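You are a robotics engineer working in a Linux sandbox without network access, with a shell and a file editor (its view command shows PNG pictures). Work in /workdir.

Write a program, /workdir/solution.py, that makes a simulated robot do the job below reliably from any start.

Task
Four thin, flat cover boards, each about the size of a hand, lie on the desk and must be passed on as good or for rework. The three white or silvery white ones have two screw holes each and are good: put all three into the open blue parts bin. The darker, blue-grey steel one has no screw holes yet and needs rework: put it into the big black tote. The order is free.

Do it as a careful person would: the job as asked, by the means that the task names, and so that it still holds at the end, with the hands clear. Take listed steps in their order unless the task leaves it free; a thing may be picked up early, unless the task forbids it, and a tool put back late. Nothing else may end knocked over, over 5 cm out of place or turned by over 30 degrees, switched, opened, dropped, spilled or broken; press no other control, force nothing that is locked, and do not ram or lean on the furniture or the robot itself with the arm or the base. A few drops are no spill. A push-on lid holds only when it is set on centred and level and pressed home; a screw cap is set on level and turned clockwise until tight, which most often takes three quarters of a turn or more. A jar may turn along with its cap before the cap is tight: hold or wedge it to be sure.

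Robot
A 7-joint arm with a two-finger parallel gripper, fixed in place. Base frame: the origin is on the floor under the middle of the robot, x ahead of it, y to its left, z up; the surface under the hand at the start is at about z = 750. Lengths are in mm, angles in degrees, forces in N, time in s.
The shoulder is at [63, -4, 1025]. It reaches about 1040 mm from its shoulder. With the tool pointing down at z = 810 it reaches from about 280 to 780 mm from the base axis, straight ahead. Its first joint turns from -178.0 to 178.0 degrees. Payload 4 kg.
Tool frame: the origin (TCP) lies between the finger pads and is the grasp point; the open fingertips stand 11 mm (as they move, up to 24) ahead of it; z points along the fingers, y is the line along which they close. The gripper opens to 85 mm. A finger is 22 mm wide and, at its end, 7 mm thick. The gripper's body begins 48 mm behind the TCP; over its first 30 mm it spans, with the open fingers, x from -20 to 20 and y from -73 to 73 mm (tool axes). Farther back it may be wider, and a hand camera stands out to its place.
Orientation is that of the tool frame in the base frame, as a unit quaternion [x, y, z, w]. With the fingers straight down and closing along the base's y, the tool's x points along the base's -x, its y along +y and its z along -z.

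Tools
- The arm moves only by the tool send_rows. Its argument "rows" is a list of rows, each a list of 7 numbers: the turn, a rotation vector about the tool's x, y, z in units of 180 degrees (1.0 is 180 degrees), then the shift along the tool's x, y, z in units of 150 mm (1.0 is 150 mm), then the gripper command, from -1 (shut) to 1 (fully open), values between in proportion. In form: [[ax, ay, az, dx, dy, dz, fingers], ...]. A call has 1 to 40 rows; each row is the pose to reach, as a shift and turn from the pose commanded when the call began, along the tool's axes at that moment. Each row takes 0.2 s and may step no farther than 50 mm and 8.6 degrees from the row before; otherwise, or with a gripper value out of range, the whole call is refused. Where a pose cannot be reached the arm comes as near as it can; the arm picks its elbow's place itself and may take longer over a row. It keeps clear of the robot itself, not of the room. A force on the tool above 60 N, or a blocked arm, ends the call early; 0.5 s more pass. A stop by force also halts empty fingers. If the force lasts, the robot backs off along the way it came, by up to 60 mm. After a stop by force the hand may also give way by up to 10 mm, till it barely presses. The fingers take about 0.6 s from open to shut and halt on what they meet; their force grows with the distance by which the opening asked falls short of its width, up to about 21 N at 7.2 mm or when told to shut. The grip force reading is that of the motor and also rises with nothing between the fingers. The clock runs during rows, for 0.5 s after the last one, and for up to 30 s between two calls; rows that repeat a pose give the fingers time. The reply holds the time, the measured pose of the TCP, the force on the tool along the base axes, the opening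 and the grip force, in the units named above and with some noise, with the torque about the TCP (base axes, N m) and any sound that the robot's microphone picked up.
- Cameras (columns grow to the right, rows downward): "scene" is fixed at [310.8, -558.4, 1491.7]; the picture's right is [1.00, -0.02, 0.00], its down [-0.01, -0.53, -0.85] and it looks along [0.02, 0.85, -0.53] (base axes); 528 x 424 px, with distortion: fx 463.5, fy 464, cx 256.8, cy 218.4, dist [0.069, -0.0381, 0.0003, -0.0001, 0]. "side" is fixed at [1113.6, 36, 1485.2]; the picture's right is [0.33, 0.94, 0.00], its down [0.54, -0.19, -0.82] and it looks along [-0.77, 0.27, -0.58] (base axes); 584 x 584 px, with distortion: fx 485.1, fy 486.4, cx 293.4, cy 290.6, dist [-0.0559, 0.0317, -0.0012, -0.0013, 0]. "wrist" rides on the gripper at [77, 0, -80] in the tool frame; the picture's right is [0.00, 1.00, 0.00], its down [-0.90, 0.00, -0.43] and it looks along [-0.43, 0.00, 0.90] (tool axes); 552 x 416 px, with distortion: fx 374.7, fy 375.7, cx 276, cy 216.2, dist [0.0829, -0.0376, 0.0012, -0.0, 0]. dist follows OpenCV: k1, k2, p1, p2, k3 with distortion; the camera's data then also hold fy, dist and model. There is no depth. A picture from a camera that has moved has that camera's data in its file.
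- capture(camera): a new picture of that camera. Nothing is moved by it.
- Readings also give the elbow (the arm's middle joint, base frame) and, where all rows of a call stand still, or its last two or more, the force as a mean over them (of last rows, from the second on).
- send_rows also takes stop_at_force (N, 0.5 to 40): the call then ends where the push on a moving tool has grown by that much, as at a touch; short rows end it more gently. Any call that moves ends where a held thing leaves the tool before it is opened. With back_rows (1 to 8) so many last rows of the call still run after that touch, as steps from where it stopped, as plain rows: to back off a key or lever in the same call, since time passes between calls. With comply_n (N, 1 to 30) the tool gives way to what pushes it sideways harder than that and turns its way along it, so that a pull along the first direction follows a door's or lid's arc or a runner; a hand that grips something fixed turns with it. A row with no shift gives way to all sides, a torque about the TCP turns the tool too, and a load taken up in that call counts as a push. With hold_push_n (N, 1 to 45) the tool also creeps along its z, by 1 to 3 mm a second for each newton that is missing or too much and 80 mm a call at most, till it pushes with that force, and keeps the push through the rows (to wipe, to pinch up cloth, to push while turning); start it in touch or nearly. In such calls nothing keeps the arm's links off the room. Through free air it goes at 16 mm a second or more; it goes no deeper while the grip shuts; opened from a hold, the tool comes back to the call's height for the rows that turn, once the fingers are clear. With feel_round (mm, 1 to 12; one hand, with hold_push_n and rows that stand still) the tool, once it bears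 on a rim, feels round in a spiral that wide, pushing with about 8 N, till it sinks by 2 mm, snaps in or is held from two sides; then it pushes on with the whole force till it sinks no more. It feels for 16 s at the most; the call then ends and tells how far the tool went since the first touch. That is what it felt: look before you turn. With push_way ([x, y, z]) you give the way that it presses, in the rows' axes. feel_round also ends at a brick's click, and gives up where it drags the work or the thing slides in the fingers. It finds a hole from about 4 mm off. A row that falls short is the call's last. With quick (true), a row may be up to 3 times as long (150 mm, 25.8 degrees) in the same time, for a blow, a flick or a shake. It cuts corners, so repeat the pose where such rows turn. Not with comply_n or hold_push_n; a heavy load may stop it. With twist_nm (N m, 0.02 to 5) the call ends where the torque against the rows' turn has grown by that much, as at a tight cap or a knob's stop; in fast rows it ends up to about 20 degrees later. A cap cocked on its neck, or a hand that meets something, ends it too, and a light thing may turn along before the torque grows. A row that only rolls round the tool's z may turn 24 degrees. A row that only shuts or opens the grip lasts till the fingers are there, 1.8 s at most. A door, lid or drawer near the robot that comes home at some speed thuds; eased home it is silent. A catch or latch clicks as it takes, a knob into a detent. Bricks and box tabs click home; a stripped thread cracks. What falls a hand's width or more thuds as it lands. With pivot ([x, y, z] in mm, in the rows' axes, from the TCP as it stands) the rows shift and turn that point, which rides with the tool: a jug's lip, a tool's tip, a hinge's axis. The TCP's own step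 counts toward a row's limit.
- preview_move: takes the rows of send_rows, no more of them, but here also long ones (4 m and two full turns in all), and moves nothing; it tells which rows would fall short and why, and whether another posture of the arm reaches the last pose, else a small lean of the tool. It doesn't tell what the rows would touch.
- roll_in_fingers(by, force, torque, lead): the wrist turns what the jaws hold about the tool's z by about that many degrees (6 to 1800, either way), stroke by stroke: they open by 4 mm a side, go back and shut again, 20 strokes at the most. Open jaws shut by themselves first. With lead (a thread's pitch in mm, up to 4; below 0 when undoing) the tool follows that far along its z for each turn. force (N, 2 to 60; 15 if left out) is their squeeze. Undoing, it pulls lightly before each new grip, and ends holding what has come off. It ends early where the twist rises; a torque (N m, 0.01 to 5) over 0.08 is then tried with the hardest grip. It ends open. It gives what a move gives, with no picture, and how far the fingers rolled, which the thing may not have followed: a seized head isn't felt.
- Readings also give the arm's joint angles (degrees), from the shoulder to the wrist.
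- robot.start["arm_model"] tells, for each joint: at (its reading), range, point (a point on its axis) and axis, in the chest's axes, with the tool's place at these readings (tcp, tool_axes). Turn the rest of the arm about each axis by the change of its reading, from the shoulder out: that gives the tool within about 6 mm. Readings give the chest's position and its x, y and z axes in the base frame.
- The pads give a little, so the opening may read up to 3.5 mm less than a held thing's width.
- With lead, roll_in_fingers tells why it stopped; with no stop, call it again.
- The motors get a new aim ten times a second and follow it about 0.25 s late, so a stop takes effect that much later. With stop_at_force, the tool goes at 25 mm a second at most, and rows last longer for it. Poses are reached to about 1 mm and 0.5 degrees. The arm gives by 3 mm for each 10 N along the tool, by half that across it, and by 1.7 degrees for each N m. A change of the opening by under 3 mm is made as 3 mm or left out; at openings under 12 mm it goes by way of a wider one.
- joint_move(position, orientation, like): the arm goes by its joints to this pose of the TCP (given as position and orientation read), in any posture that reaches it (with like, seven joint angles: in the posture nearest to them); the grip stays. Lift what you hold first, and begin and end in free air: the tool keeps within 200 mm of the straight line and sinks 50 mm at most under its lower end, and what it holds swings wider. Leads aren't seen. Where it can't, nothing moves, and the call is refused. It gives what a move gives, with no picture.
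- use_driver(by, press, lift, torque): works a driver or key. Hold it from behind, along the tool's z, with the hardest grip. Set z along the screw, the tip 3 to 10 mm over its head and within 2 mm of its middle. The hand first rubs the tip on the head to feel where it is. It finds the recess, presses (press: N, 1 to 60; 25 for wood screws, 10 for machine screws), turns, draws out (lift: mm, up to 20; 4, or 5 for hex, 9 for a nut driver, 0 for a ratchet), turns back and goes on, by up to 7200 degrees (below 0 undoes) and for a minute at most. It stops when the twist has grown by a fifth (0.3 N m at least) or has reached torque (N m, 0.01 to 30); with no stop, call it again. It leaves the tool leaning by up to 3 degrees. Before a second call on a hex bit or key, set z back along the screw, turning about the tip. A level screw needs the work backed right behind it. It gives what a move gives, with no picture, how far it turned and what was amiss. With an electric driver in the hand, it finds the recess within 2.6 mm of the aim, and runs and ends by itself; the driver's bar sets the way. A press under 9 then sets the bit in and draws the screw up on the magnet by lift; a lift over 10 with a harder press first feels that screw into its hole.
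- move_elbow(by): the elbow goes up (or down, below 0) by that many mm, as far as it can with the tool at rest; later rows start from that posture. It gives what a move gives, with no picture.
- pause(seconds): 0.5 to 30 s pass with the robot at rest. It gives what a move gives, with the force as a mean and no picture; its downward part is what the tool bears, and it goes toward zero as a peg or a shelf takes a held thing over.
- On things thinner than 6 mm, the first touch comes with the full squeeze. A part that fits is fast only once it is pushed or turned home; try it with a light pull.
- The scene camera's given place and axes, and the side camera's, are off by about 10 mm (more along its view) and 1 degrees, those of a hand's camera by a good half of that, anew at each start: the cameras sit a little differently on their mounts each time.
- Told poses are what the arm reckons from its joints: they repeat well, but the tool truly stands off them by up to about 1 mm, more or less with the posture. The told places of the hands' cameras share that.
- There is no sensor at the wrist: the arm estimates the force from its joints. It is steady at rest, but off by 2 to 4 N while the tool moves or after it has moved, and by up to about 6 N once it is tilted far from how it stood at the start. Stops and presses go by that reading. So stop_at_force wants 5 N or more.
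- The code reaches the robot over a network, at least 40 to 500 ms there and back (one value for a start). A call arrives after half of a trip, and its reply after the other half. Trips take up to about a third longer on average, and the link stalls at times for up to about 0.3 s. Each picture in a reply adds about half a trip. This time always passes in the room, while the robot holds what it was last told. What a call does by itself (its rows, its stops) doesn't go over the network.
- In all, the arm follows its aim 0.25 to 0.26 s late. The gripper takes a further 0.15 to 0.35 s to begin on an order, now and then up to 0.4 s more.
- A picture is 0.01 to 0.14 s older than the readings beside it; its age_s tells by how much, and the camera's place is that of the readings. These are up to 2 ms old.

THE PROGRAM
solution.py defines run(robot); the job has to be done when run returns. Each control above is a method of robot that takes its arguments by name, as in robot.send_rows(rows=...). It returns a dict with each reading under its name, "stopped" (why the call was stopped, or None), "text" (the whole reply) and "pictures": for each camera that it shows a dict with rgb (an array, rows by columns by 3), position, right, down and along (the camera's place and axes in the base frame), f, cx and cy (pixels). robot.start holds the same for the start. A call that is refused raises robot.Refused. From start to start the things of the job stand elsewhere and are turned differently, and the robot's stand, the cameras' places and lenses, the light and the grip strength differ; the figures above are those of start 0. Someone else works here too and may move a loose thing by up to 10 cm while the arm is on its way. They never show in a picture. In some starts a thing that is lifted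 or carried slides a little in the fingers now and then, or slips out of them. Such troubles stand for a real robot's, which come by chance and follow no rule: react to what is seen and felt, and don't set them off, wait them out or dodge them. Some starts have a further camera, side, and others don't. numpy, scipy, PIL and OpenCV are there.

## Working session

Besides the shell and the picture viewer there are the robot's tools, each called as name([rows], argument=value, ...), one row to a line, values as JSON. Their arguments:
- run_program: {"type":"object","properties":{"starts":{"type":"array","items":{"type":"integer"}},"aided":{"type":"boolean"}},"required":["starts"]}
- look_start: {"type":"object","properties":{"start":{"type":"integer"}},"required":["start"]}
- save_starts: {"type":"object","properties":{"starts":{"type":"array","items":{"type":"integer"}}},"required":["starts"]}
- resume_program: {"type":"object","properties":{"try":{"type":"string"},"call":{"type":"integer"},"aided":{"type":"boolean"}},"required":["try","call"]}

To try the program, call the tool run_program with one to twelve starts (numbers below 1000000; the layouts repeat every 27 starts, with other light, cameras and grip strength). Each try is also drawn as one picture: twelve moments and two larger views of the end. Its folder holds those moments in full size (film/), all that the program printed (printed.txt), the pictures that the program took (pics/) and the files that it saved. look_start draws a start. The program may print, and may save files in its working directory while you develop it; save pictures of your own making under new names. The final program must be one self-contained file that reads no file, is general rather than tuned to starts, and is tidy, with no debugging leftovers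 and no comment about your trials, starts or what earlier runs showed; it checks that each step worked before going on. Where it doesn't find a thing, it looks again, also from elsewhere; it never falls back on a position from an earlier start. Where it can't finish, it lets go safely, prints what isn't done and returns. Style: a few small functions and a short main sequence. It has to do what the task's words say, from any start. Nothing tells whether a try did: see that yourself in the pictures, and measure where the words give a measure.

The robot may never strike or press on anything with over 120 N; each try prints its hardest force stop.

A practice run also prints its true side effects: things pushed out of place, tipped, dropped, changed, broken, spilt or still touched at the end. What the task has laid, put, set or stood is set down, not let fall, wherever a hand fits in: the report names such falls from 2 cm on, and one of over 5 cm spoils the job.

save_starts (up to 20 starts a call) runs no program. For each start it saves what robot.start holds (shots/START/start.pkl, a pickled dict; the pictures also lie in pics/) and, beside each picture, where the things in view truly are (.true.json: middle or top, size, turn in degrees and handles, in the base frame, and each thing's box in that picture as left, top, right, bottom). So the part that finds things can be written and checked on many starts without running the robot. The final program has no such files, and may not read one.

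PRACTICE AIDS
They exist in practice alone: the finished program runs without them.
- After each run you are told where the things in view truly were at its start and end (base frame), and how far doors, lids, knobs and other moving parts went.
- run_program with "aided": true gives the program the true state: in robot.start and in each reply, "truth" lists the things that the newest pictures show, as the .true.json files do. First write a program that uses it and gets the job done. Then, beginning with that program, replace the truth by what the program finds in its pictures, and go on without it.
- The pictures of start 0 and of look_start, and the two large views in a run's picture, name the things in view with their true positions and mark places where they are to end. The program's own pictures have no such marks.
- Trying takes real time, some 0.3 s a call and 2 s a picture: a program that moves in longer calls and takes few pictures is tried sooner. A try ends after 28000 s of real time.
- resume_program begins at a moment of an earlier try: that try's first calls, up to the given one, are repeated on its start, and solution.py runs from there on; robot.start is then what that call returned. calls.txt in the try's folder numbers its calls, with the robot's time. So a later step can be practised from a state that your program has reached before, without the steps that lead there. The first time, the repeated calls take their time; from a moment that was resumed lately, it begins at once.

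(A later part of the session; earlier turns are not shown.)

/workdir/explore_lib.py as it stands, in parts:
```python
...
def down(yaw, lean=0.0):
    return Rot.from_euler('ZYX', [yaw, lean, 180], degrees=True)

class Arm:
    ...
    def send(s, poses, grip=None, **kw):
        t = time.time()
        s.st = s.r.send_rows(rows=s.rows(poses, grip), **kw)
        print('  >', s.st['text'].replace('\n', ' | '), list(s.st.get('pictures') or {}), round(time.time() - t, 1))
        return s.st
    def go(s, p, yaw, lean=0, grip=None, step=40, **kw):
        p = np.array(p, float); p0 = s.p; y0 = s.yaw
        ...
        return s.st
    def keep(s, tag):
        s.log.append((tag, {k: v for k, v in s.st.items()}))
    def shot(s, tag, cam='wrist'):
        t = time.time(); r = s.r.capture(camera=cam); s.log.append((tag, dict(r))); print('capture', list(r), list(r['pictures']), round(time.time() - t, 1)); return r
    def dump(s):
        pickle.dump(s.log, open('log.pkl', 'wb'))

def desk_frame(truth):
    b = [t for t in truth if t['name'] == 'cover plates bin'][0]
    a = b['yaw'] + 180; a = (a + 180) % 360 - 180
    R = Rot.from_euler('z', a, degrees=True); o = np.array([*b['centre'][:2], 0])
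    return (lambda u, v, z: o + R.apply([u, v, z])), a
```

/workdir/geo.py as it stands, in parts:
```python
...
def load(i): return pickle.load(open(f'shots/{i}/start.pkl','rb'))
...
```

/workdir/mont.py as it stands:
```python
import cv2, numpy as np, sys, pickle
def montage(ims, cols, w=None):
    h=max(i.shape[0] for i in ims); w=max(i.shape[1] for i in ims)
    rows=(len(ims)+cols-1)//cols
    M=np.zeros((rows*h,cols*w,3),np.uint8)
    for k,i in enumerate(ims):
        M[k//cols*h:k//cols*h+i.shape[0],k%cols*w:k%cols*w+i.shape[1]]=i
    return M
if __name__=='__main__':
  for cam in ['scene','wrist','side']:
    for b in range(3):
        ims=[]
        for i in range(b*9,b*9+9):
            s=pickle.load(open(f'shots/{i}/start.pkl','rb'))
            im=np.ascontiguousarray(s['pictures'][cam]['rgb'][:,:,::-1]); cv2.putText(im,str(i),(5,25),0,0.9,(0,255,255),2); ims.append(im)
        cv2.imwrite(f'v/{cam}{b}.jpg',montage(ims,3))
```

View /workdir/runs/003_start21/film.png

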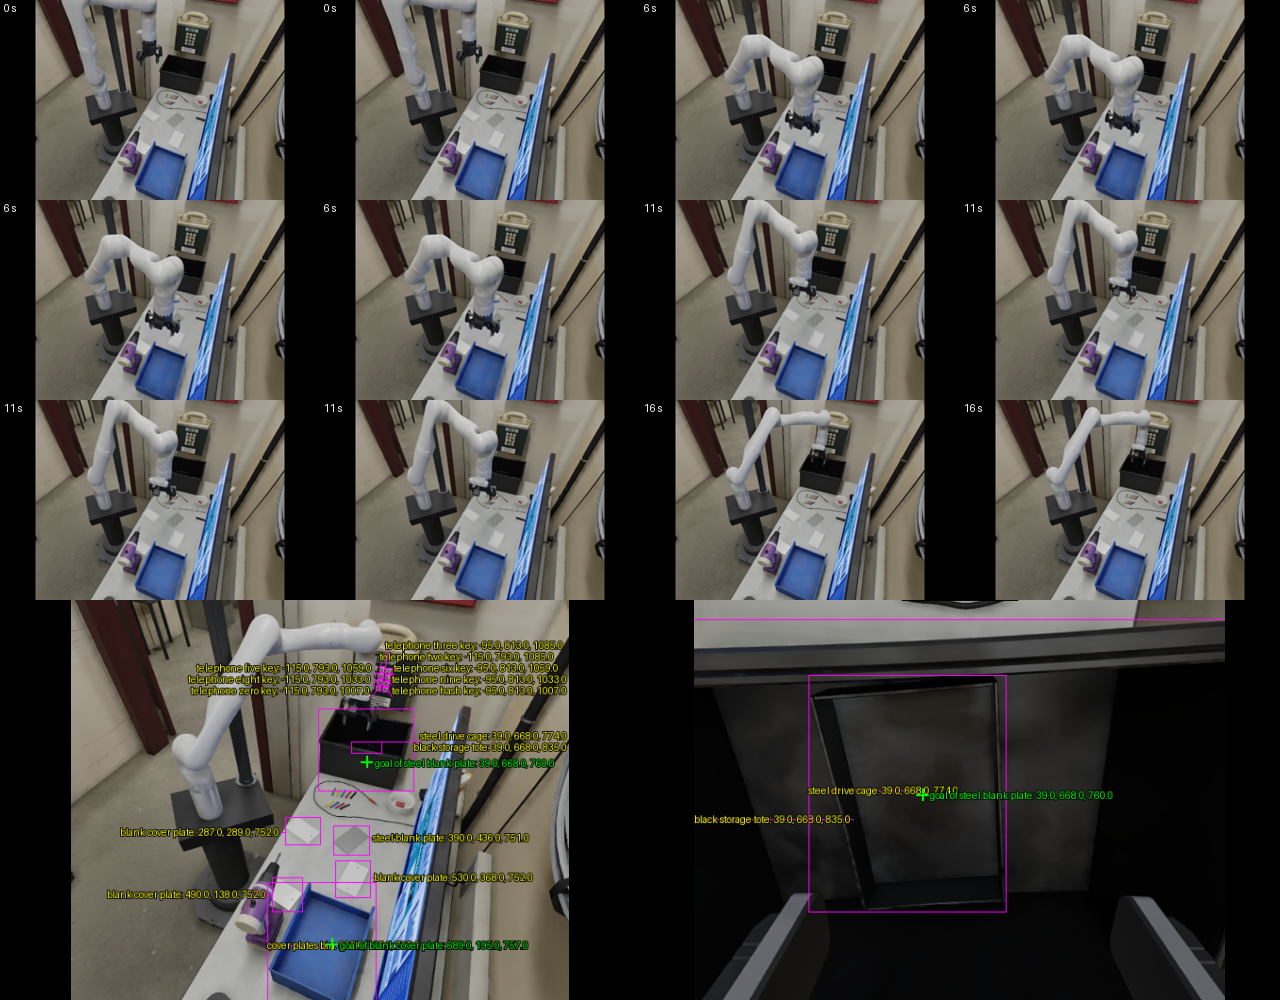

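```bash
cd /workdir; python3 - <<'E'
s=open('explore_lib.py').read()
s=s.replace("""        print('  >', s.st['text'].replace('\\n', ' | '), list(s.st.get('pictures') or {}), round(time.time() - t, 1))
""","""        s.show()
""")
s=s.replace("""    def keep(s, tag):""","""    def show(s):
        t = s.st; print('  >', t['clock'], t['position'], 'F', t['force'], 'w', t['grip_width'], t['gripper_force'], 'J', [round(j) for j in t['joint angles']], t['stopped'] or '', [l for l in t['text'].split('\\n') if l.split(':')[0] not in ('clock','position','orientation','force','moment','grip_width','gripper_force','joint angles','elbow','chest position','chest axes',"joints allow a turn about the tool's z of")] or '')
    def hold(s, width, n=5, **kw):
        return s.send([(s.p, s.R)] * n, width / 42.5 - 1, **kw)
    def move(s, d, step=5, **kw):
        d = np.array(d, float); n = int(np.ceil(np.linalg.norm(d) / step))
        return s.send([(s.p + d * k / n, s.R) for k in range(1, n + 1)], **kw)
    def keep(s, tag):""")
s=s.replace("s.log.append((tag, dict(r))); print('capture', list(r), list(r['pictures']), round(time.time() - t, 1)); return r","s.log.append((tag, {**s.st, **r})); print('shot', tag); return r")
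open('explore_lib.py','w').write(s)
E
cat explore_lib.py > solution.py; cat >> solution.py <<'E'

def run(robot):
    a = Arm(robot); T = robot.start['truth']
    D, A = desk_frame(T)
    st = [t for t in T if 'steel blank' in t['name']][0]
    try:
        a.go(D(-200, 280, 1110), A + 135); a.shot('s1')
        a.go(D(-140, 60, 1100), A + 135); a.shot('bin')
        a.go(D(-130, 250, 1000), A + 90); a.shot('s2')
        a.go(D(-160, 250, 800), A + 90)
        for w in (85, 78, 70, 40):
            print('width', w); a.hold(w)
            a.go(D(-160, 250, 778), A + 90)
            a.move([0, 0, -30], step=2, stop_at_force=6); a.hold(w, 3); a.move([0, 0, 15], step=15)
        a.hold(80)
        c = np.array([*st['centre'][:2], 0]); y = st['yaw']
        a.go(c + [0, 0, 900], y); a.shot('pre900')
        a.go(c + [0, 0, 820], y); a.shot('pre820')
        a.go(c + [0, 0, 778], y); a.shot('pre778')
        a.move([0, 0, -30], step=2, stop_at_force=6); a.shot('touch')
        a.move([0, 0, 2], step=2)
        print('shut'); a.hold(0); a.shot('shut')
        a.move([0, 0, 30], step=5); a.shot('lift')
        a.go(c + [0, 0, 990], y, step=25); a.shot('lift2')
        a.go(D(-130, 500, 990), A + 90, step=25)
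        a.go(D(-124, 775, 990), A + 90, step=25); a.shot('overtote')
        a.go(D(-124, 775, 830), A + 90, step=25); a.shot('intote')
        a.move([0, 0, -70], step=3, stop_at_force=6); a.shot('set')
        a.hold(76); a.shot('open')
        a.move([0, 0, 60], step=10); a.shot('up')
        a.go(D(-124, 775, 1000), A + 90); a.shot('up2')
    finally:
        a.dump()
E
```

```text
(no output)
```

run_program(starts=[21], aided=true)

```text
start 21: the program ran to its end; ended at 73 s after 56 calls; force stops 0; side effects: none; picture: runs/004_start21/film.png
truly, at the start (base frame, mm): blank cover plate middle [287.0, 289.0, 752.0], turned -63.0 degrees; cover plates bin middle [689.0, 195.0, 795.0], turned -135.0 degrees; steel blank plate middle [390.0, 436.0, 751.0], turned 110.0 degrees; black storage tote middle [39.0, 668.0, 835.0], turned -132.0 degrees; blank cover plate middle [530.0, 368.0, 752.0], turned -141.0 degrees; blank cover plate middle [490.0, 138.0, 752.0], turned -56.0 degrees; heat shrink sleeve middle [205.0, 436.0, 752.0], turned -69.0 degrees; purple cordless drill chuck middle [519.0, 114.0, 943.0], turned to -0.0 degrees (shut 0.0, open 360.0); heat shrink sleeve middle [217.0, 452.0, 752.0], turned -73.0 degrees; heat shrink sleeve middle [229.0, 468.0, 752.0], turned -77.0 degrees; heat shrink sleeve middle [241.0, 484.0, 752.0], turned -81.0 degrees; heat shrink sleeve middle [150.0, 479.0, 752.0], turned -43.0 degrees; heat shrink sleeve middle [162.0, 496.0, 752.0], turned -47.0 degrees; black test lead middle [230.0, 509.0, 752.0]; heat shrink sleeve middle [174.0, 512.0, 752.0], turned -51.0 degrees; heat shrink sleeve middle [186.0, 528.0, 752.0], turned -55.0 degrees
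truly, at the end (base frame, mm): blank cover plate middle [287.0, 289.0, 752.0], turned -63.0 degrees; cover plates bin middle [689.0, 195.0, 795.0], turned -135.0 degrees; steel blank plate middle [390.0, 436.0, 751.0], turned 109.0 degrees; black storage tote middle [39.0, 668.0, 835.0], turned -132.0 degrees; blank cover plate middle [530.0, 368.0, 752.0], turned -141.0 degrees; blank cover plate middle [490.0, 138.0, 752.0], turned -56.0 degrees; telephone three key middle [-95.0, 813.0, 1085.0], slid to -0.0 (shut 0.0, open 3.0); telephone two key middle [-115.0, 793.0, 1085.0], slid to -0.0 (shut 0.0, open 3.0); steel drive cage middle [39.0, 668.0, 774.0], turned -130.0 degrees; telephone one key middle [-134.0, 773.0, 1085.0], slid to -0.0 (shut 0.0, open 3.0); heat shrink sleeve middle [198.0, 545.0, 752.0], turned -59.0 degrees; heat shrink sleeve middle [186.0, 528.0, 752.0], turned -55.0 degrees; heat shrink sleeve middle [174.0, 512.0, 752.0], turned -51.0 degrees; heat shrink sleeve middle [162.0, 496.0, 752.0], turned -47.0 degrees; heat shrink sleeve middle [150.0, 479.0, 752.0], turned -43.0 degrees; test lead probe middle [261.0, 599.0, 753.0], turned 15.0 degrees
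truly, parts that move: purple cordless drill chuck turns from 0 (shut) to 360 (open) degrees: -0 at the start, -0 to -0 on the way, -0 at the end; purple cordless drill direction switch turns from -20 (shut) to 20 (open) degrees: 20 at the start, 20 to 20 on the way, 20 at the end; stubby impact driver chuck turns from 0 (shut) to 360 (open) degrees: -0 at the start, -0 to -0 on the way, -0 at the end; telephone hash key slides from 0 (shut) to 3 (open) mm: -0 at the start, -0 to -0 on the way, -0 at the end; telephone zero key slides from 0 (shut) to 3 (open) mm: -0 at the start, -0 to -0 on the way, -0 at the end; telephone nine key slides from 0 (shut) to 3 (open) mm: -0 at the start, -0 to -0 on the way, -0 at the end; telephone eight key slides from 0 (shut) to 3 (open) mm: -0 at the start, -0 to -0 on the way, -0 at the end; telephone star key slides from 0 (shut) to 3 (open) mm: -0 at the start, -0 to -0 on the way, -0 at the end
46, 37, 13, 110, -14, 34, 111]  ['mean force: [-0.34, -0.01, 0.2]']
  > 41.2 [390.0, 437.3, 899.1] F [-1.5, 0.4, 0.3] w 80.5 0.1 J [66, 40, 23, 78, -16, 65, 69]  
shot pre900
  > 42.5 [389.4, 435.4, 819.9] F [-2.5, 0.4, -1.1] w 80.5 0.1 J [65, 46, 22, 83, -20, 55, 72]  
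shot pre820
  > 43.9 [390.1, 436.3, 777.9] F [-1.1, 0.4, 1.3] w 80.5 0.2 J [64, 50, 20, 85, -21, 48, 73]  
shot pre778
  > 46.9 [390.9, 436.3, 762.7] F [-1.2, 0.3, 2.2] w 80.5 1.1 J [64, 51, 20, 85, -21, 47, 73] stopped in row 11: the force on the tool changed by as much as was asked; the commanded pose now lies on the row's line, as far along as the tool got ["stopped in row 11: the force on the tool changed by as much as was asked; the commanded pose now lies on the row's line, as far along as the tool got"]
shot touch
  > 47.8 [390.2, 436.6, 764.1] F [-0.5, 0.9, 0.7] w 80.5 0.1 J [64, 51, 20, 85, -21, 47, 73]  
shut
  > 49.8 [390.1, 437.0, 766.5] F [-2.9, -0.1, 4.1] w 70.0 29.0 J [64, 51, 20, 85, -21, 48, 73]  ['mean force: [-2.39, 0.03, 3.49]']
shot shut
  > 51.9 [390.3, 436.6, 794.8] F [-0.9, 0.3, -0.9] w 53.5 2.5 J [64, 48, 20, 84, -19, 51, 72] stopped in row 6: the held thing left the tool; the commanded pose is now the measured one ['stopped in row 6: the held thing left the tool; the commanded pose is now the measured one']
shot lift
  > 54.4 [389.9, 435.4, 989.9] F [-0.3, 0.9, -0.2] w 0.0 23.7 J [65, 36, 23, 69, -13, 78, 67]  
shot lift2
  > 56.6 [243.2, 457.6, 990.2] F [-0.5, 1.0, -0.4] w 0.0 22.8 J [78, 28, 16, 81, -8, 72, 73]  
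  > 59.5 [53.9, 655.2, 989.1] F [-2.3, 0.4, 0.1] w 0.0 23.1 J [94, 54, 14, 31, -12, 96, 48]  
shot overtote
  > 61.9 [53.3, 654.9, 830.1] F [-0.9, -0.5, 0.0] w 0.0 23.4 J [96, 59, 14, 51, -13, 72, 51]  
shot intote
  > 66.6 [53.0, 654.8, 781.1] F [-0.6, -0.3, 1.4] w 0.0 18.9 J [96, 62, 13, 54, -13, 66, 51] stopped in row 20: the force on the tool changed by as much as was asked; the commanded pose now lies on the row's line, as far along as the tool got ["stopped in row 20: the force on the tool changed by as much as was asked; the commanded pose now lies on the row's line, as far along as the tool got"]
shot set
  > 69.0 [53.1, 654.8, 780.8] F [-0.8, -0.3, 0.3] w 75.9 0.2 J [95, 62, 13, 54, -13, 66, 51]  ['mean force: [-0.7, -0.28, 0.48]']
shot open
  > 70.9 [52.9, 654.9, 840.9] F [-0.7, 1.3, -0.7] w 75.9 0.1 J [95, 58, 13, 50, -11, 73, 50]  
shot up
  > 72.8 [53.6, 655.6, 1000.7] F [-0.2, 1.2, 0.0] w 75.9 0.1 J [93, 55, 12, 27, -10, 98, 47]  
shot up2
```

```bash
cd /workdir; cut -c1-150 runs/004_start21/printed.txt | head -52; cat > showlog.py <<'E'
import sys, pickle, cv2, numpy as np
from mont import montage
L=pickle.load(open(sys.argv[1]+'/log.pkl','rb')); sel=sys.argv[2:]
ims=[]
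for t,s in L:
    if sel and t not in sel: continue
    for n,c in (s.get('pictures') or {}).items():
        im=np.ascontiguousarray(c['rgb'][:,:,::-1]); cv2.putText(im,t,(5,25),0,0.8,(0,255,255),2); ims.append(im)
cv2.imwrite('v/log.jpg',montage(ims,3))
E
python3 showlog.py runs/004_start21 s1 bin s2 pre900 pre820 pre778 shut overtote up2
```

```text
  > 1.6 [349.9, 251.5, 1110.2] F [-0.5, 1.1, 0.3] w 85.1 0.1 J [47, 10, 8, 84, -1, 86, 141]  
shot s1
  > 3.7 [547.4, 138.0, 1100.3] F [-0.1, 0.1, -0.3] w 85.1 0.0 J [24, 27, 15, 61, -7, 92, 170]  
shot bin
  > 5.9 [420.7, 280.4, 998.9] F [-0.3, 0.3, 0.5] w 85.1 0.0 J [52, 23, 20, 88, -8, 71, 104]  
shot s2
  > 8.0 [399.1, 259.5, 799.8] F [-0.6, 1.4, 0.8] w 85.1 0.1 J [48, 36, 16, 110, -16, 36, 114]  
width 85
  > 9.6 [399.0, 259.8, 800.0] F [-0.5, 1.3, 0.7] w 85.1 0.0 J [48, 36, 16, 110, -16, 36, 114]  ['mean force: [-0.51, 1.28, 0.7]']
  > 10.6 [399.0, 258.6, 778.1] F [-1.0, 1.4, 0.4] w 85.1 0.0 J [47, 39, 15, 110, -17, 33, 114]  
  > 13.4 [399.3, 258.7, 761.0] F [-1.4, 0.6, 2.4] w 85.1 0.4 J [46, 41, 13, 111, -18, 31, 114] stopped in row 11: the force on the tool changed by as 
  > 14.6 [399.3, 258.7, 761.0] F [-1.5, 0.6, 2.1] w 85.1 0.6 J [46, 41, 13, 110, -18, 31, 114]  ['mean force: [-1.43, 0.61, 2.02]']
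  > 15.4 [398.9, 258.1, 776.7] F [-1.1, 1.0, 0.1] w 85.1 0.1 J [47, 39, 14, 110, -17, 33, 114]  
width 78
  > 17.4 [399.1, 258.2, 775.9] F [-1.0, 1.0, 0.5] w 78.5 0.1 J [46, 39, 14, 110, -17, 33, 114]  ['mean force: [-0.97, 1.07, 0.4]']
  > 18.4 [399.2, 259.1, 778.3] F [-0.6, 1.7, -0.2] w 78.5 0.0 J [47, 39, 14, 110, -16, 33, 113]  
  > 21.0 [399.7, 259.2, 763.6] F [-1.2, -0.2, 0.9] w 78.5 0.8 J [46, 40, 13, 110, -17, 31, 113] stopped in row 10: the force on the tool changed by as
  > 22.2 [399.7, 259.3, 763.6] F [-1.3, -0.2, 0.9] w 78.5 0.7 J [46, 40, 13, 110, -17, 31, 113]  ['mean force: [-1.34, -0.25, 0.96]']
  > 23.0 [398.8, 258.5, 778.0] F [-0.9, 0.1, -0.1] w 78.5 0.1 J [47, 39, 14, 110, -16, 33, 112]  
width 70
  > 25.0 [399.1, 259.0, 778.1] F [-1.2, 0.6, 0.0] w 70.3 0.0 J [47, 39, 14, 110, -16, 33, 112]  ['mean force: [-1.21, 0.6, 0.03]']
  > 26.0 [399.1, 259.0, 778.1] F [-1.3, 0.6, 0.0] w 70.3 0.0 J [47, 39, 14, 110, -16, 33, 112]  
  > 28.4 [399.1, 258.6, 766.4] F [-1.3, 0.1, 0.3] w 70.3 0.5 J [46, 40, 13, 111, -16, 31, 112] stopped in row 9: the force on the tool changed by as m
  > 29.6 [399.1, 258.7, 766.4] F [-1.2, 0.1, 0.2] w 70.3 0.4 J [46, 40, 13, 111, -16, 31, 112]  ['mean force: [-1.27, 0.0, 0.24]']
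  > 30.4 [399.2, 259.0, 781.2] F [-0.3, 0.6, -0.4] w 70.0 0.0 J [47, 38, 14, 110, -15, 33, 112]  
width 40
  > 32.6 [399.5, 258.9, 781.3] F [-0.3, 0.4, -0.1] w 39.9 0.1 J [46, 38, 13, 110, -15, 34, 112]  ['mean force: [-0.28, 0.48, -0.08]']
  > 33.5 [398.1, 258.4, 777.9] F [-0.5, 0.7, -0.2] w 39.9 0.0 J [46, 38, 13, 111, -15, 32, 112]  
  > 35.2 [399.3, 258.1, 772.6] F [-0.5, -0.5, 0.7] w 40.3 0.2 J [46, 39, 13, 110, -15, 32, 112] stopped in row 5: the force on the tool changed by as 
  > 36.4 [399.3, 258.3, 772.6] F [-0.7, -0.4, 0.3] w 40.3 0.3 J [46, 39, 13, 111, -15, 32, 112]  ['mean force: [-0.62, -0.44, 0.44]']
  > 37.2 [399.2, 258.6, 788.0] F [-0.2, -0.1, 0.2] w 40.3 0.0 J [46, 37, 13, 110, -14, 34, 111]  
  > 39.2 [398.6, 257.9, 787.4] F [-0.4, 0.0, 0.2] w 79.9 0.1 J [46, 37, 13, 110, -14, 34, 111]  ['mean force: [-0.34, -0.01, 0.2]']
  > 41.2 [390.0, 437.3, 899.1] F [-1.5, 0.4, 0.3] w 80.5 0.1 J [66, 40, 23, 78, -16, 65, 69]  
shot pre900
  > 42.5 [389.4, 435.4, 819.9] F [-2.5, 0.4, -1.1] w 80.5 0.1 J [65, 46, 22, 83, -20, 55, 72]  
shot pre820
  > 43.9 [390.1, 436.3, 777.9] F [-1.1, 0.4, 1.3] w 80.5 0.2 J [64, 50, 20, 85, -21, 48, 73]  
shot pre778
  > 46.9 [390.9, 436.3, 762.7] F [-1.2, 0.3, 2.2] w 80.5 1.1 J [64, 51, 20, 85, -21, 47, 73] stopped in row 11: the force on the tool changed by as mu
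shot touch
  > 47.8 [390.2, 436.6, 764.1] F [-0.5, 0.9, 0.7] w 80.5 0.1 J [64, 51, 20, 85, -21, 47, 73]  
shut
  > 49.8 [390.1, 437.0, 766.5] F [-2.9, -0.1, 4.1] w 70.0 29.0 J [64, 51, 20, 85, -21, 48, 73]  ['mean force: [-2.39, 0.03, 3.49]']
shot shut
  > 51.9 [390.3, 436.6, 794.8] F [-0.9, 0.3, -0.9] w 53.5 2.5 J [64, 48, 20, 84, -19, 51, 72] stopped in row 6: the held thing left the tool; the comm
shot lift
  > 54.4 [389.9, 435.4, 989.9] F [-0.3, 0.9, -0.2] w 0.0 23.7 J [65, 36, 23, 69, -13, 78, 67]  
shot lift2
  > 56.6 [243.2, 457.6, 990.2] F [-0.5, 1.0, -0.4] w 0.0 22.8 J [78, 28, 16, 81, -8, 72, 73]  
  > 59.5 [53.9, 655.2, 989.1] F [-2.3, 0.4, 0.1] w 0.0 23.1 J [94, 54, 14, 31, -12, 96, 48]  
shot overtote
  > 61.9 [53.3, 654.9, 830.1] F [-0.9, -0.5, 0.0] w 0.0 23.4 J [96, 59, 14, 51, -13, 72, 51]  
```

View /workdir/v/log.jpg

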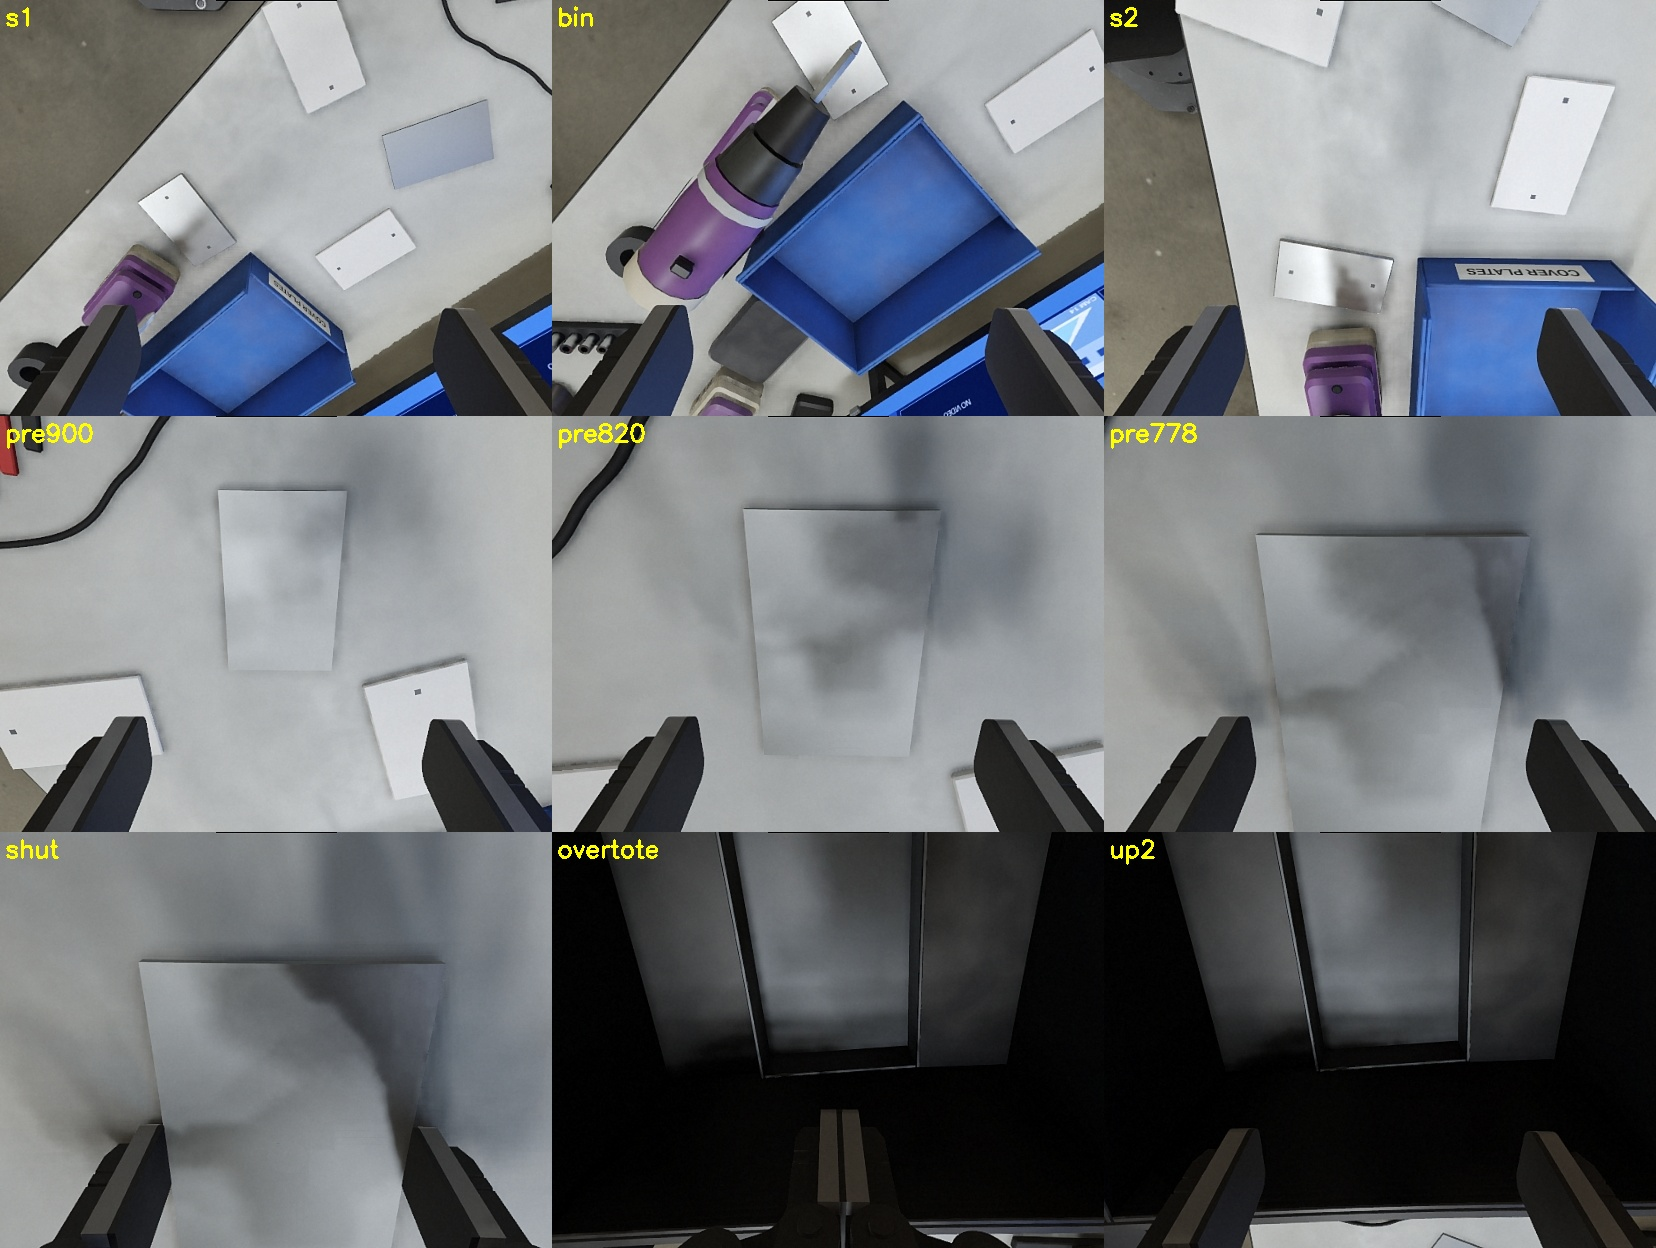

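```bash
cd /workdir; sed -n 30,46p runs/004_start21/calls.txt; cat explore_lib.py > solution.py; cat >> solution.py <<'E'

def run(robot):
    a = Arm(robot); a.st = robot.pause(seconds=0.5); a.show(); a.grip = -1
    try:
        a.hold(0)
        for k in range(10):
            a.move([0, 0, 2], step=1)
            r = a.shot(f'l{k}'); print([(t['centre'], t['tilt'], t['foot_top_z']) for t in r['truth'] if 'steel blank' in t['name']])
            if a.st['grip_width'] < 60: break
        for k in range(3):
            a.st = robot.pause(seconds=3); a.show()
            r = a.shot(f'p{k}'); print([(t['centre'], t['tilt'], t['foot_top_z']) for t in r['truth'] if 'steel blank' in t['name']])
    finally:
        a.dump()
E
```

```text
30 41.3 s capture
31 42.5 s send_rows
32 42.6 s capture
33 43.9 s send_rows
34 44.0 s capture
35 46.9 s send_rows
36 47.0 s capture
37 47.8 s send_rows
38 49.8 s send_rows
39 49.9 s capture
40 51.9 s send_rows
41 52.0 s capture
42 54.4 s send_rows
43 54.5 s capture
44 56.6 s send_rows
45 59.5 s send_rows
46 59.6 s capture
```

resume_program(try="runs/004_start21", call=39, aided=true)

```text
start 21: the program ran to its end; ended at 76 s after 28 calls; force stops 0; side effects: none; picture: runs/005_start21/film.png
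truly, at the start (base frame, mm): blank cover plate middle [287.0, 289.0, 752.0], turned -63.0 degrees; cover plates bin middle [689.0, 195.0, 795.0], turned -135.0 degrees; steel blank plate middle [390.0, 436.0, 751.0], turned 110.0 degrees; black storage tote middle [39.0, 668.0, 835.0], turned -132.0 degrees; blank cover plate middle [530.0, 368.0, 752.0], turned -141.0 degrees; blank cover plate middle [490.0, 138.0, 752.0], turned -56.0 degrees; heat shrink sleeve middle [205.0, 436.0, 752.0], turned -69.0 degrees; purple cordless drill chuck middle [519.0, 114.0, 943.0], turned to -0.0 degrees (shut 0.0, open 360.0); heat shrink sleeve middle [217.0, 452.0, 752.0], turned -73.0 degrees; heat shrink sleeve middle [229.0, 468.0, 752.0], turned -77.0 degrees; heat shrink sleeve middle [241.0, 484.0, 752.0], turned -81.0 degrees; heat shrink sleeve middle [150.0, 479.0, 752.0], turned -43.0 degrees; heat shrink sleeve middle [162.0, 496.0, 752.0], turned -47.0 degrees; black test lead middle [230.0, 509.0, 752.0]; heat shrink sleeve middle [174.0, 512.0, 752.0], turned -51.0 degrees; heat shrink sleeve middle [186.0, 528.0, 752.0], turned -55.0 degrees
truly, at the end (base frame, mm): blank cover plate middle [287.0, 289.0, 752.0], turned -63.0 degrees; cover plates bin middle [689.0, 195.0, 795.0], turned -135.0 degrees; steel blank plate middle [390.0, 435.0, 751.0], turned 109.0 degrees; black storage tote middle [39.0, 668.0, 835.0], turned -132.0 degrees; blank cover plate middle [530.0, 368.0, 752.0], turned -141.0 degrees; blank cover plate middle [490.0, 138.0, 752.0], turned -56.0 degrees; heat shrink sleeve middle [241.0, 484.0, 752.0], turned -81.0 degrees; heat shrink sleeve middle [229.0, 468.0, 752.0], turned -77.0 degrees; heat shrink sleeve middle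 [217.0, 452.0, 752.0], turned -73.0 degrees; black test lead middle [230.0, 509.0, 752.0]; heat shrink sleeve middle [205.0, 436.0, 752.0], turned -69.0 degrees; test lead probe middle [261.0, 599.0, 753.0], turned 15.0 degrees; heat shrink sleeve middle [198.0, 545.0, 752.0], turned -59.0 degrees; heat shrink sleeve middle [186.0, 528.0, 752.0], turned -55.0 degrees; heat shrink sleeve middle [174.0, 512.0, 752.0], turned -51.0 degrees; heat shrink sleeve middle [162.0, 496.0, 752.0], turned -47.0 degrees
truly, parts that move: purple cordless drill chuck turns from 0 (shut) to 360 (open) degrees: -0 at the start, -0 to -0 on the way, -0 at the end; purple cordless drill direction switch turns from -20 (shut) to 20 (open) degrees: 20 at the start, 20 to 20 on the way, 20 at the end; stubby impact driver chuck turns from 0 (shut) to 360 (open) degrees: -0 at the start, -0 to -0 on the way, -0 at the end
390.2, 436.8, 766.6] F [-2.8, 0.1, 3.8] w 70.0 28.7 J [64, 51, 20, 85, -21, 48, 73]  ['mean force: [-2.86, -0.1, 3.95]']
  > 52.7 [390.2, 436.8, 766.6] F [-2.7, 0.0, 4.1] w 70.0 28.8 J [64, 51, 20, 85, -21, 48, 73]  ['mean force: [-2.8, -0.05, 3.95]']
  > 53.6 [390.2, 436.8, 766.7] F [-1.0, 0.8, 0.3] w 70.0 28.6 J [64, 51, 20, 85, -21, 48, 73]  
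shot l0
[([390.0, 436.0, 752.0], 0, [750.0, 753.0])]
  > 54.8 [390.2, 436.6, 767.9] F [-1.1, 0.4, -2.1] w 70.0 28.6 J [64, 51, 20, 85, -21, 48, 73]  
shot l1
[([390.0, 436.0, 753.0], 0, [751.0, 754.0])]
  > 56.0 [390.3, 436.6, 770.2] F [-0.9, 0.0, -2.0] w 70.0 28.5 J [64, 50, 20, 85, -20, 48, 73]  
shot l2
[([390.0, 436.0, 755.0], 0, [754.0, 757.0])]
  > 57.1 [390.1, 436.5, 772.2] F [-0.9, 0.1, -2.1] w 70.0 28.9 J [64, 50, 20, 85, -20, 48, 73]  
shot l3
[([390.0, 436.0, 757.0], 0, [756.0, 759.0])]
  > 58.2 [390.3, 436.9, 774.3] F [-0.9, -0.5, -2.2] w 70.0 28.7 J [64, 50, 20, 85, -20, 48, 73]  
shot l4
[([391.0, 436.0, 759.0], 0, [758.0, 761.0])]
  > 59.4 [390.1, 436.5, 776.7] F [-1.2, -0.4, -2.0] w 70.0 29.0 J [64, 50, 20, 85, -20, 49, 73]  
shot l5
[([390.0, 436.0, 762.0], 0, [760.0, 763.0])]
  > 60.5 [390.0, 436.4, 778.8] F [-1.3, -0.4, -2.3] w 70.0 28.8 J [64, 50, 20, 85, -20, 49, 73]  
shot l6
[([390.0, 436.0, 764.0], 0, [762.0, 765.0])]
  > 61.6 [390.1, 436.2, 780.4] F [-1.2, -0.4, -2.1] w 70.0 28.6 J [64, 49, 20, 85, -20, 49, 73]  
shot l7
[([390.0, 436.0, 765.0], 0, [764.0, 767.0])]
  > 62.8 [389.8, 436.3, 782.5] F [-1.8, -0.1, -2.0] w 70.0 28.5 J [64, 49, 20, 85, -20, 49, 73]  
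shot l8
[([390.0, 436.0, 767.0], 0, [766.0, 769.0])]
  > 64.4 [390.2, 436.7, 784.6] F [-1.9, -0.1, -0.2] w 58.4 2.5 J [64, 49, 20, 85, -20, 50, 72] stopped in row 2: the held thing left the tool; the commanded pose is now the measured one ['stopped in row 2: the held thing left the tool; the commanded pose is now the measured one']
shot l9
[([390.0, 435.0, 751.0], 0, [750.0, 753.0])]
  > 68.1 [390.4, 437.1, 784.9] F [-1.3, -0.3, -0.2] w 0.0 23.3 J [64, 49, 20, 84, -20, 50, 72]  ['mean force: [-1.26, -0.3, -0.21]']
shot p0
[([390.0, 435.0, 751.0], 0, [750.0, 753.0])]
  > 71.8 [390.4, 437.1, 784.9] F [-1.2, -0.4, -0.2] w 0.0 23.4 J [64, 49, 20, 84, -20, 50, 72]  ['mean force: [-1.22, -0.33, -0.21]']
shot p1
[([390.0, 435.0, 751.0], 0, [750.0, 753.0])]
  > 75.6 [390.4, 437.1, 784.9] F [-1.2, -0.4, -0.2] w 0.0 23.1 J [64, 49, 20, 84, -20, 50, 72]  ['mean force: [-1.21, -0.36, -0.18]']
shot p2
[([390.0, 435.0, 751.0], 0, [750.0, 753.0])]
```

```bash
cd /workdir; cat explore_lib.py > solution.py; cat >> solution.py <<'E'

def run(robot):
    a = Arm(robot); a.st = robot.pause(seconds=0.5); a.show()
    T = robot.start['truth']
    D, A = desk_frame([{'name': 'cover plates bin', 'centre': [689, 195], 'yaw': -135}])
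    def tell(tag):
        r = a.shot(tag); print('    ', [(t['name'][:7], t['centre'], t['yaw'], t['tilt']) for t in r['truth'] if ('plate' in t['name'] or 'cage' in t['name']) and 'box' in t])
    try:
        c = np.array([390, 436, 0]); y = 109
        a.hold(80)
        a.go(c + [0, 0, 775], y)
        a.move([0, 0, -30], step=2, stop_at_force=6)
        a.move([0, 0, 2], step=2)
        print('shut'); a.hold(0)
        a.move([0, 0, 30], step=5); tell('lift')
        a.go(c + [0, 0, 990], y); tell('lift2')
        a.go(D(-130, 500, 990), A + 90)
        a.go(D(-124, 775, 990), A + 90); tell('overtote')
        a.go(D(-124, 775, 830), A + 90); tell('intote')
        a.move([0, 0, -70], step=3, stop_at_force=6); tell('set')
        a.hold(76); tell('open')
        a.move([0, 0, 60], step=10); tell('up')
        a.go(D(-124, 775, 1000), A + 90); tell('up2')
        a.go(D(-124, 640, 1100), A + 90); tell('tote1')
        a.go(D(-200, 720, 1100), A + 90); tell('tote2')
        a.go(D(-160, 260, 1000), A + 90)
        c = np.array([490, 138, 0]); y = 34; L = 25
        ax = down(y, L).apply([0, 0, 1]); print(ax)
        a.go(D(-181, 260, 830), y, L, grip=80 / 42.5 - 1)
        a.go(c + [0, 0, 810] - 15 * ax * [1, 1, 0], y, L); tell('lean')
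        a.go(c + [0, 0, 780] - 15 * ax * [1, 1, 0], y, L)
        a.move([0, 0, -30], step=2, stop_at_force=6); tell('touch')
        a.move([0, 0, 2], step=2)
        print('shut'); a.hold(0); tell('shut')
        a.move([0, 0, 40], step=5); tell('lift')
        a.go(D(-181, 260, 830), y, L); tell('out')
    finally:
        a.dump()
E
```

```text
(no output)
```

resume_program(try="runs/004_start21", call=41, aided=true)

```text
start 21: the program ran to its end; ended at 104 s after 41 calls; force stops 1, the hardest at 60 N; side effects: none; picture: runs/006_start21/film.png
truly, at the start (base frame, mm): blank cover plate middle [287.0, 289.0, 752.0], turned -63.0 degrees; cover plates bin middle [689.0, 195.0, 795.0], turned -135.0 degrees; steel blank plate middle [390.0, 436.0, 751.0], turned 110.0 degrees; black storage tote middle [39.0, 668.0, 835.0], turned -132.0 degrees; blank cover plate middle [530.0, 368.0, 752.0], turned -141.0 degrees; blank cover plate middle [490.0, 138.0, 752.0], turned -56.0 degrees; heat shrink sleeve middle [205.0, 436.0, 752.0], turned -69.0 degrees; purple cordless drill chuck middle [519.0, 114.0, 943.0], turned to -0.0 degrees (shut 0.0, open 360.0); heat shrink sleeve middle [217.0, 452.0, 752.0], turned -73.0 degrees; heat shrink sleeve middle [229.0, 468.0, 752.0], turned -77.0 degrees; heat shrink sleeve middle [241.0, 484.0, 752.0], turned -81.0 degrees; heat shrink sleeve middle [150.0, 479.0, 752.0], turned -43.0 degrees; heat shrink sleeve middle [162.0, 496.0, 752.0], turned -47.0 degrees; black test lead middle [230.0, 509.0, 752.0]; heat shrink sleeve middle [174.0, 512.0, 752.0], turned -51.0 degrees; heat shrink sleeve middle [186.0, 528.0, 752.0], turned -55.0 degrees
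truly, at the end (base frame, mm): blank cover plate middle [287.0, 289.0, 752.0], turned -63.0 degrees; cover plates bin middle [689.0, 195.0, 795.0], turned -135.0 degrees; steel blank plate middle [52.0, 453.0, 753.0], turned -133.0 degrees; black storage tote middle [38.0, 669.0, 835.0], turned -132.0 degrees; blank cover plate middle [530.0, 368.0, 752.0], turned -141.0 degrees; blank cover plate middle [490.0, 138.0, 752.0], turned -56.0 degrees; purple cordless drill chuck middle [514.0, 110.0, 943.0], turned to -216.6 degrees (shut 0.0, open 360.0); heat shrink sleeve middle [205.0, 436.0, 752.0], turned -69.0 degrees; heat shrink sleeve middle [217.0, 452.0, 752.0], turned -73.0 degrees; heat shrink sleeve middle [229.0, 468.0, 752.0], turned -77.0 degrees; heat shrink sleeve middle [241.0, 484.0, 752.0], turned -81.0 degrees; drill battery pack middle [580.0, 60.0, 772.0], turned -127.0 degrees; purple cordless drill middle [582.0, 58.0, 883.0], turned -127.0 degrees; black test lead middle [230.0, 508.0, 752.0]; heat shrink sleeve middle [150.0, 469.0, 752.0], turned -21.0 degrees; heat shrink sleeve middle [162.0, 496.0, 752.0], turned -47.0 degrees
truly, parts that move: purple cordless drill chuck turns from 0 (shut) to 360 (open) degrees: -0 at the start, -234 to 1.9 on the way, -216.6 at the end; telephone hash key slides from 0 (shut) to 3 (open) mm: -0 at the start, -0 to -0 on the way, -0 at the end; telephone zero key slides from 0 (shut) to 3 (open) mm: -0 at the start, -0 to -0 on the way, -0 at the end; telephone nine key slides from 0 (shut) to 3 (open) mm: -0 at the start, -0 to -0 on the way, -0 at the end; telephone eight key slides from 0 (shut) to 3 (open) mm: -0 at the start, -0 to -0 on the way, -0 at the end; telephone star key slides from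 0 (shut) to 3 (open) mm: -0 at the start, -0 to -0 on the way, -0 at the end; telephone seven key slides from 0 (shut) to 3 (open) mm: -0 at the start, -0 to -0 on the way, -0 at the end; telephone six key slides from 0 (shut) to 3 (open) mm: -0 at the start, -0 to -0 on the way, -0 at the end
 the tool got"]
shot set
     []
  > 78.2 [53.4, 655.0, 781.0] F [0.4, 0.7, -0.5] w 75.9 0.0 J [95, 62, 11, 54, -10, 66, 50]  ['mean force: [0.33, 0.69, -0.21]']
shot open
     []
  > 80.1 [53.2, 655.1, 841.3] F [-0.4, 1.4, -0.3] w 75.9 0.0 J [94, 58, 11, 50, -9, 72, 49]  
shot up
     []
  > 82.0 [53.8, 655.5, 1000.1] F [0.0, 1.2, -0.1] w 75.9 0.1 J [93, 55, 10, 28, -8, 98, 47]  
shot up2
     []
  > 84.0 [148.9, 560.1, 1098.8] F [-1.1, 0.5, -1.0] w 75.9 0.1 J [85, 38, 12, 44, -8, 99, 58]  
shot tote1
     []
  > 85.5 [38.3, 562.4, 1100.2] F [-0.5, 0.2, 0.6] w 75.9 0.2 J [96, 37, 10, 45, -6, 99, 46]  
shot tote2
     []
  > 88.8 [392.4, 265.7, 1000.2] F [-0.4, 0.2, -0.6] w 75.9 0.1 J [55, 19, 22, 94, -8, 69, 104]  
[-0.35036642 -0.23632513 -0.90630779]
  > 92.4 [377.3, 249.8, 829.8] F [-1.4, -0.1, 2.4] w 79.9 0.2 J [59, 50, 39, 87, -25, 79, 20]  
  > 94.2 [495.6, 142.1, 810.1] F [-1.4, -0.3, 1.9] w 79.9 0.1 J [41, 57, 39, 75, -22, 81, 33]  
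shot lean
     []
  > 95.4 [495.2, 142.2, 790.2] F [-1.6, -0.3, 1.3] w 79.9 0.1 J [41, 59, 39, 77, -23, 78, 33] stopped in row 2: the force on the tool passed its limit at 60 N (the readings are from after the stop); the commanded pose is now the measured one ['stops so far: 1, the hardest at 60 N', 'stopped in row 2: the force on the tool passed its limit at 60 N (the readings are from after the stop); the commanded pose is now the measured one']
  > 96.6 [495.7, 142.5, 790.0] F [-2.4, 0.3, 3.5] w 79.9 0.4 J [41, 59, 39, 77, -23, 78, 33] stopped in row 3: the force on the tool changed by as much as was asked; the commanded pose now lies on the row's line, as far along as the tool got ['stops so far: 1, the hardest at 60 N', "stopped in row 3: the force on the tool changed by as much as was asked; the commanded pose now lies on the row's line, as far along as the tool got"]
shot touch
     []
  > 97.5 [495.7, 142.0, 791.5] F [-1.9, -0.2, 1.8] w 79.9 0.0 J [41, 58, 39, 76, -23, 78, 33]  ['stops so far: 1, the hardest at 60 N']
shut
  > 99.9 [495.8, 142.0, 791.8] F [-1.9, -0.2, 1.6] w 0.0 23.8 J [41, 58, 39, 76, -23, 78, 33]  ['mean force: [-1.95, -0.19, 1.63]', 'stops so far: 1, the hardest at 60 N']
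shot shut
     []
  > 102.3 [495.7, 143.1, 832.2] F [-1.3, 0.7, 1.0] w 0.0 23.9 J [41, 55, 39, 75, -21, 83, 32]  ['stops so far: 1, the hardest at 60 N']
shot lift
     []
  > 104.2 [377.2, 251.0, 829.9] F [-1.8, 0.1, 0.9] w 0.0 23.7 J [58, 50, 38, 87, -25, 78, 20]  ['stops so far: 1, the hardest at 60 N']
shot out
     []
```

```bash
cd /workdir; cut -c1-220 runs/006_start21/printed.txt | head -24; python3 showlog.py runs/006_start21 lift lift2 overtote tote1 tote2 lean; python3 - <<'E'
import pickle
L=pickle.load(open('runs/006_start21/log.pkl','rb'))
for t,s in L[:4]: print(t,[(x['centre'],x['yaw'],x['tilt']) for x in s['truth'] if 'steel blank' in x['name']])
E
```

```text
  > 53.1 [390.3, 436.5, 795.0] F [-0.9, 0.6, -1.0] w 0.0 23.3 J [64, 48, 20, 84, -19, 51, 72]  ['mean force: [-0.96, 0.56, -1.05]']
  > 55.3 [390.3, 436.4, 794.9] F [-1.0, 0.5, -1.0] w 80.5 0.0 J [64, 48, 20, 84, -19, 51, 72]  ['mean force: [-0.98, 0.56, -1.02]']
  > 56.3 [390.3, 436.2, 774.9] F [-0.2, 0.8, -0.1] w 80.5 0.1 J [64, 50, 19, 85, -20, 49, 72]  
  > 58.8 [389.8, 436.2, 762.8] F [-1.3, -0.7, 0.9] w 80.5 0.9 J [63, 51, 19, 85, -20, 47, 72] stopped in row 10: the force on the tool changed by as much as was asked; the commanded pose now lies on the row's line, as fa
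  > 59.6 [389.7, 436.3, 764.8] F [-1.2, 0.0, 0.2] w 80.5 0.1 J [63, 51, 19, 85, -20, 47, 72]  
shut
  > 61.6 [390.2, 436.9, 766.5] F [-0.8, 1.2, 3.3] w 70.0 29.0 J [63, 51, 19, 85, -20, 48, 72]  ['mean force: [-0.97, 0.71, 2.48]']
  > 63.4 [390.0, 436.0, 795.1] F [-1.0, 1.5, -1.6] w 70.0 28.9 J [64, 48, 19, 84, -19, 51, 71]  
shot lift
     []
  > 65.3 [390.0, 436.2, 989.5] F [-0.5, 0.3, -2.0] w 70.0 28.9 J [64, 36, 22, 68, -13, 78, 66]  
shot lift2
     []
  > 67.1 [243.5, 457.3, 989.8] F [-0.4, 0.2, -2.0] w 70.0 28.9 J [77, 28, 15, 81, -7, 72, 73]  
  > 69.2 [86.8, 619.4, 988.9] F [-0.7, 0.4, 0.6] w 0.0 22.0 J [92, 47, 13, 46, -9, 88, 52] stopped in row 6: the held thing left the tool; the commanded pose is now the measured one ['stopped in row 6: the held thing lef
shot overtote
     []
  > 71.1 [53.6, 655.0, 829.2] F [-1.1, 0.8, -1.2] w 0.0 22.1 J [95, 59, 12, 51, -11, 71, 50]  
shot intote
     []
  > 75.7 [53.4, 654.6, 781.1] F [0.2, 0.3, 0.7] w 0.0 19.2 J [95, 62, 11, 54, -10, 66, 50] stopped in row 19: the force on the tool changed by as much as was asked; the commanded pose now lies on the row's line, as far a
shot set
     []
  > 78.2 [53.4, 655.0, 781.0] F [0.4, 0.7, -0.5] w 75.9 0.0 J [95, 62, 11, 54, -10, 66, 50]  ['mean force: [0.33, 0.69, -0.21]']
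lift [([390.0, 435.0, 780.0], 109.0, 0)]
lift2 [([390.0, 436.0, 975.0], 109.0, 0)]
overtote [([125.0, 580.0, 921.0], 125.0, 0)]
intote [([52.0, 454.0, 753.0], -133.0, 4)]
```

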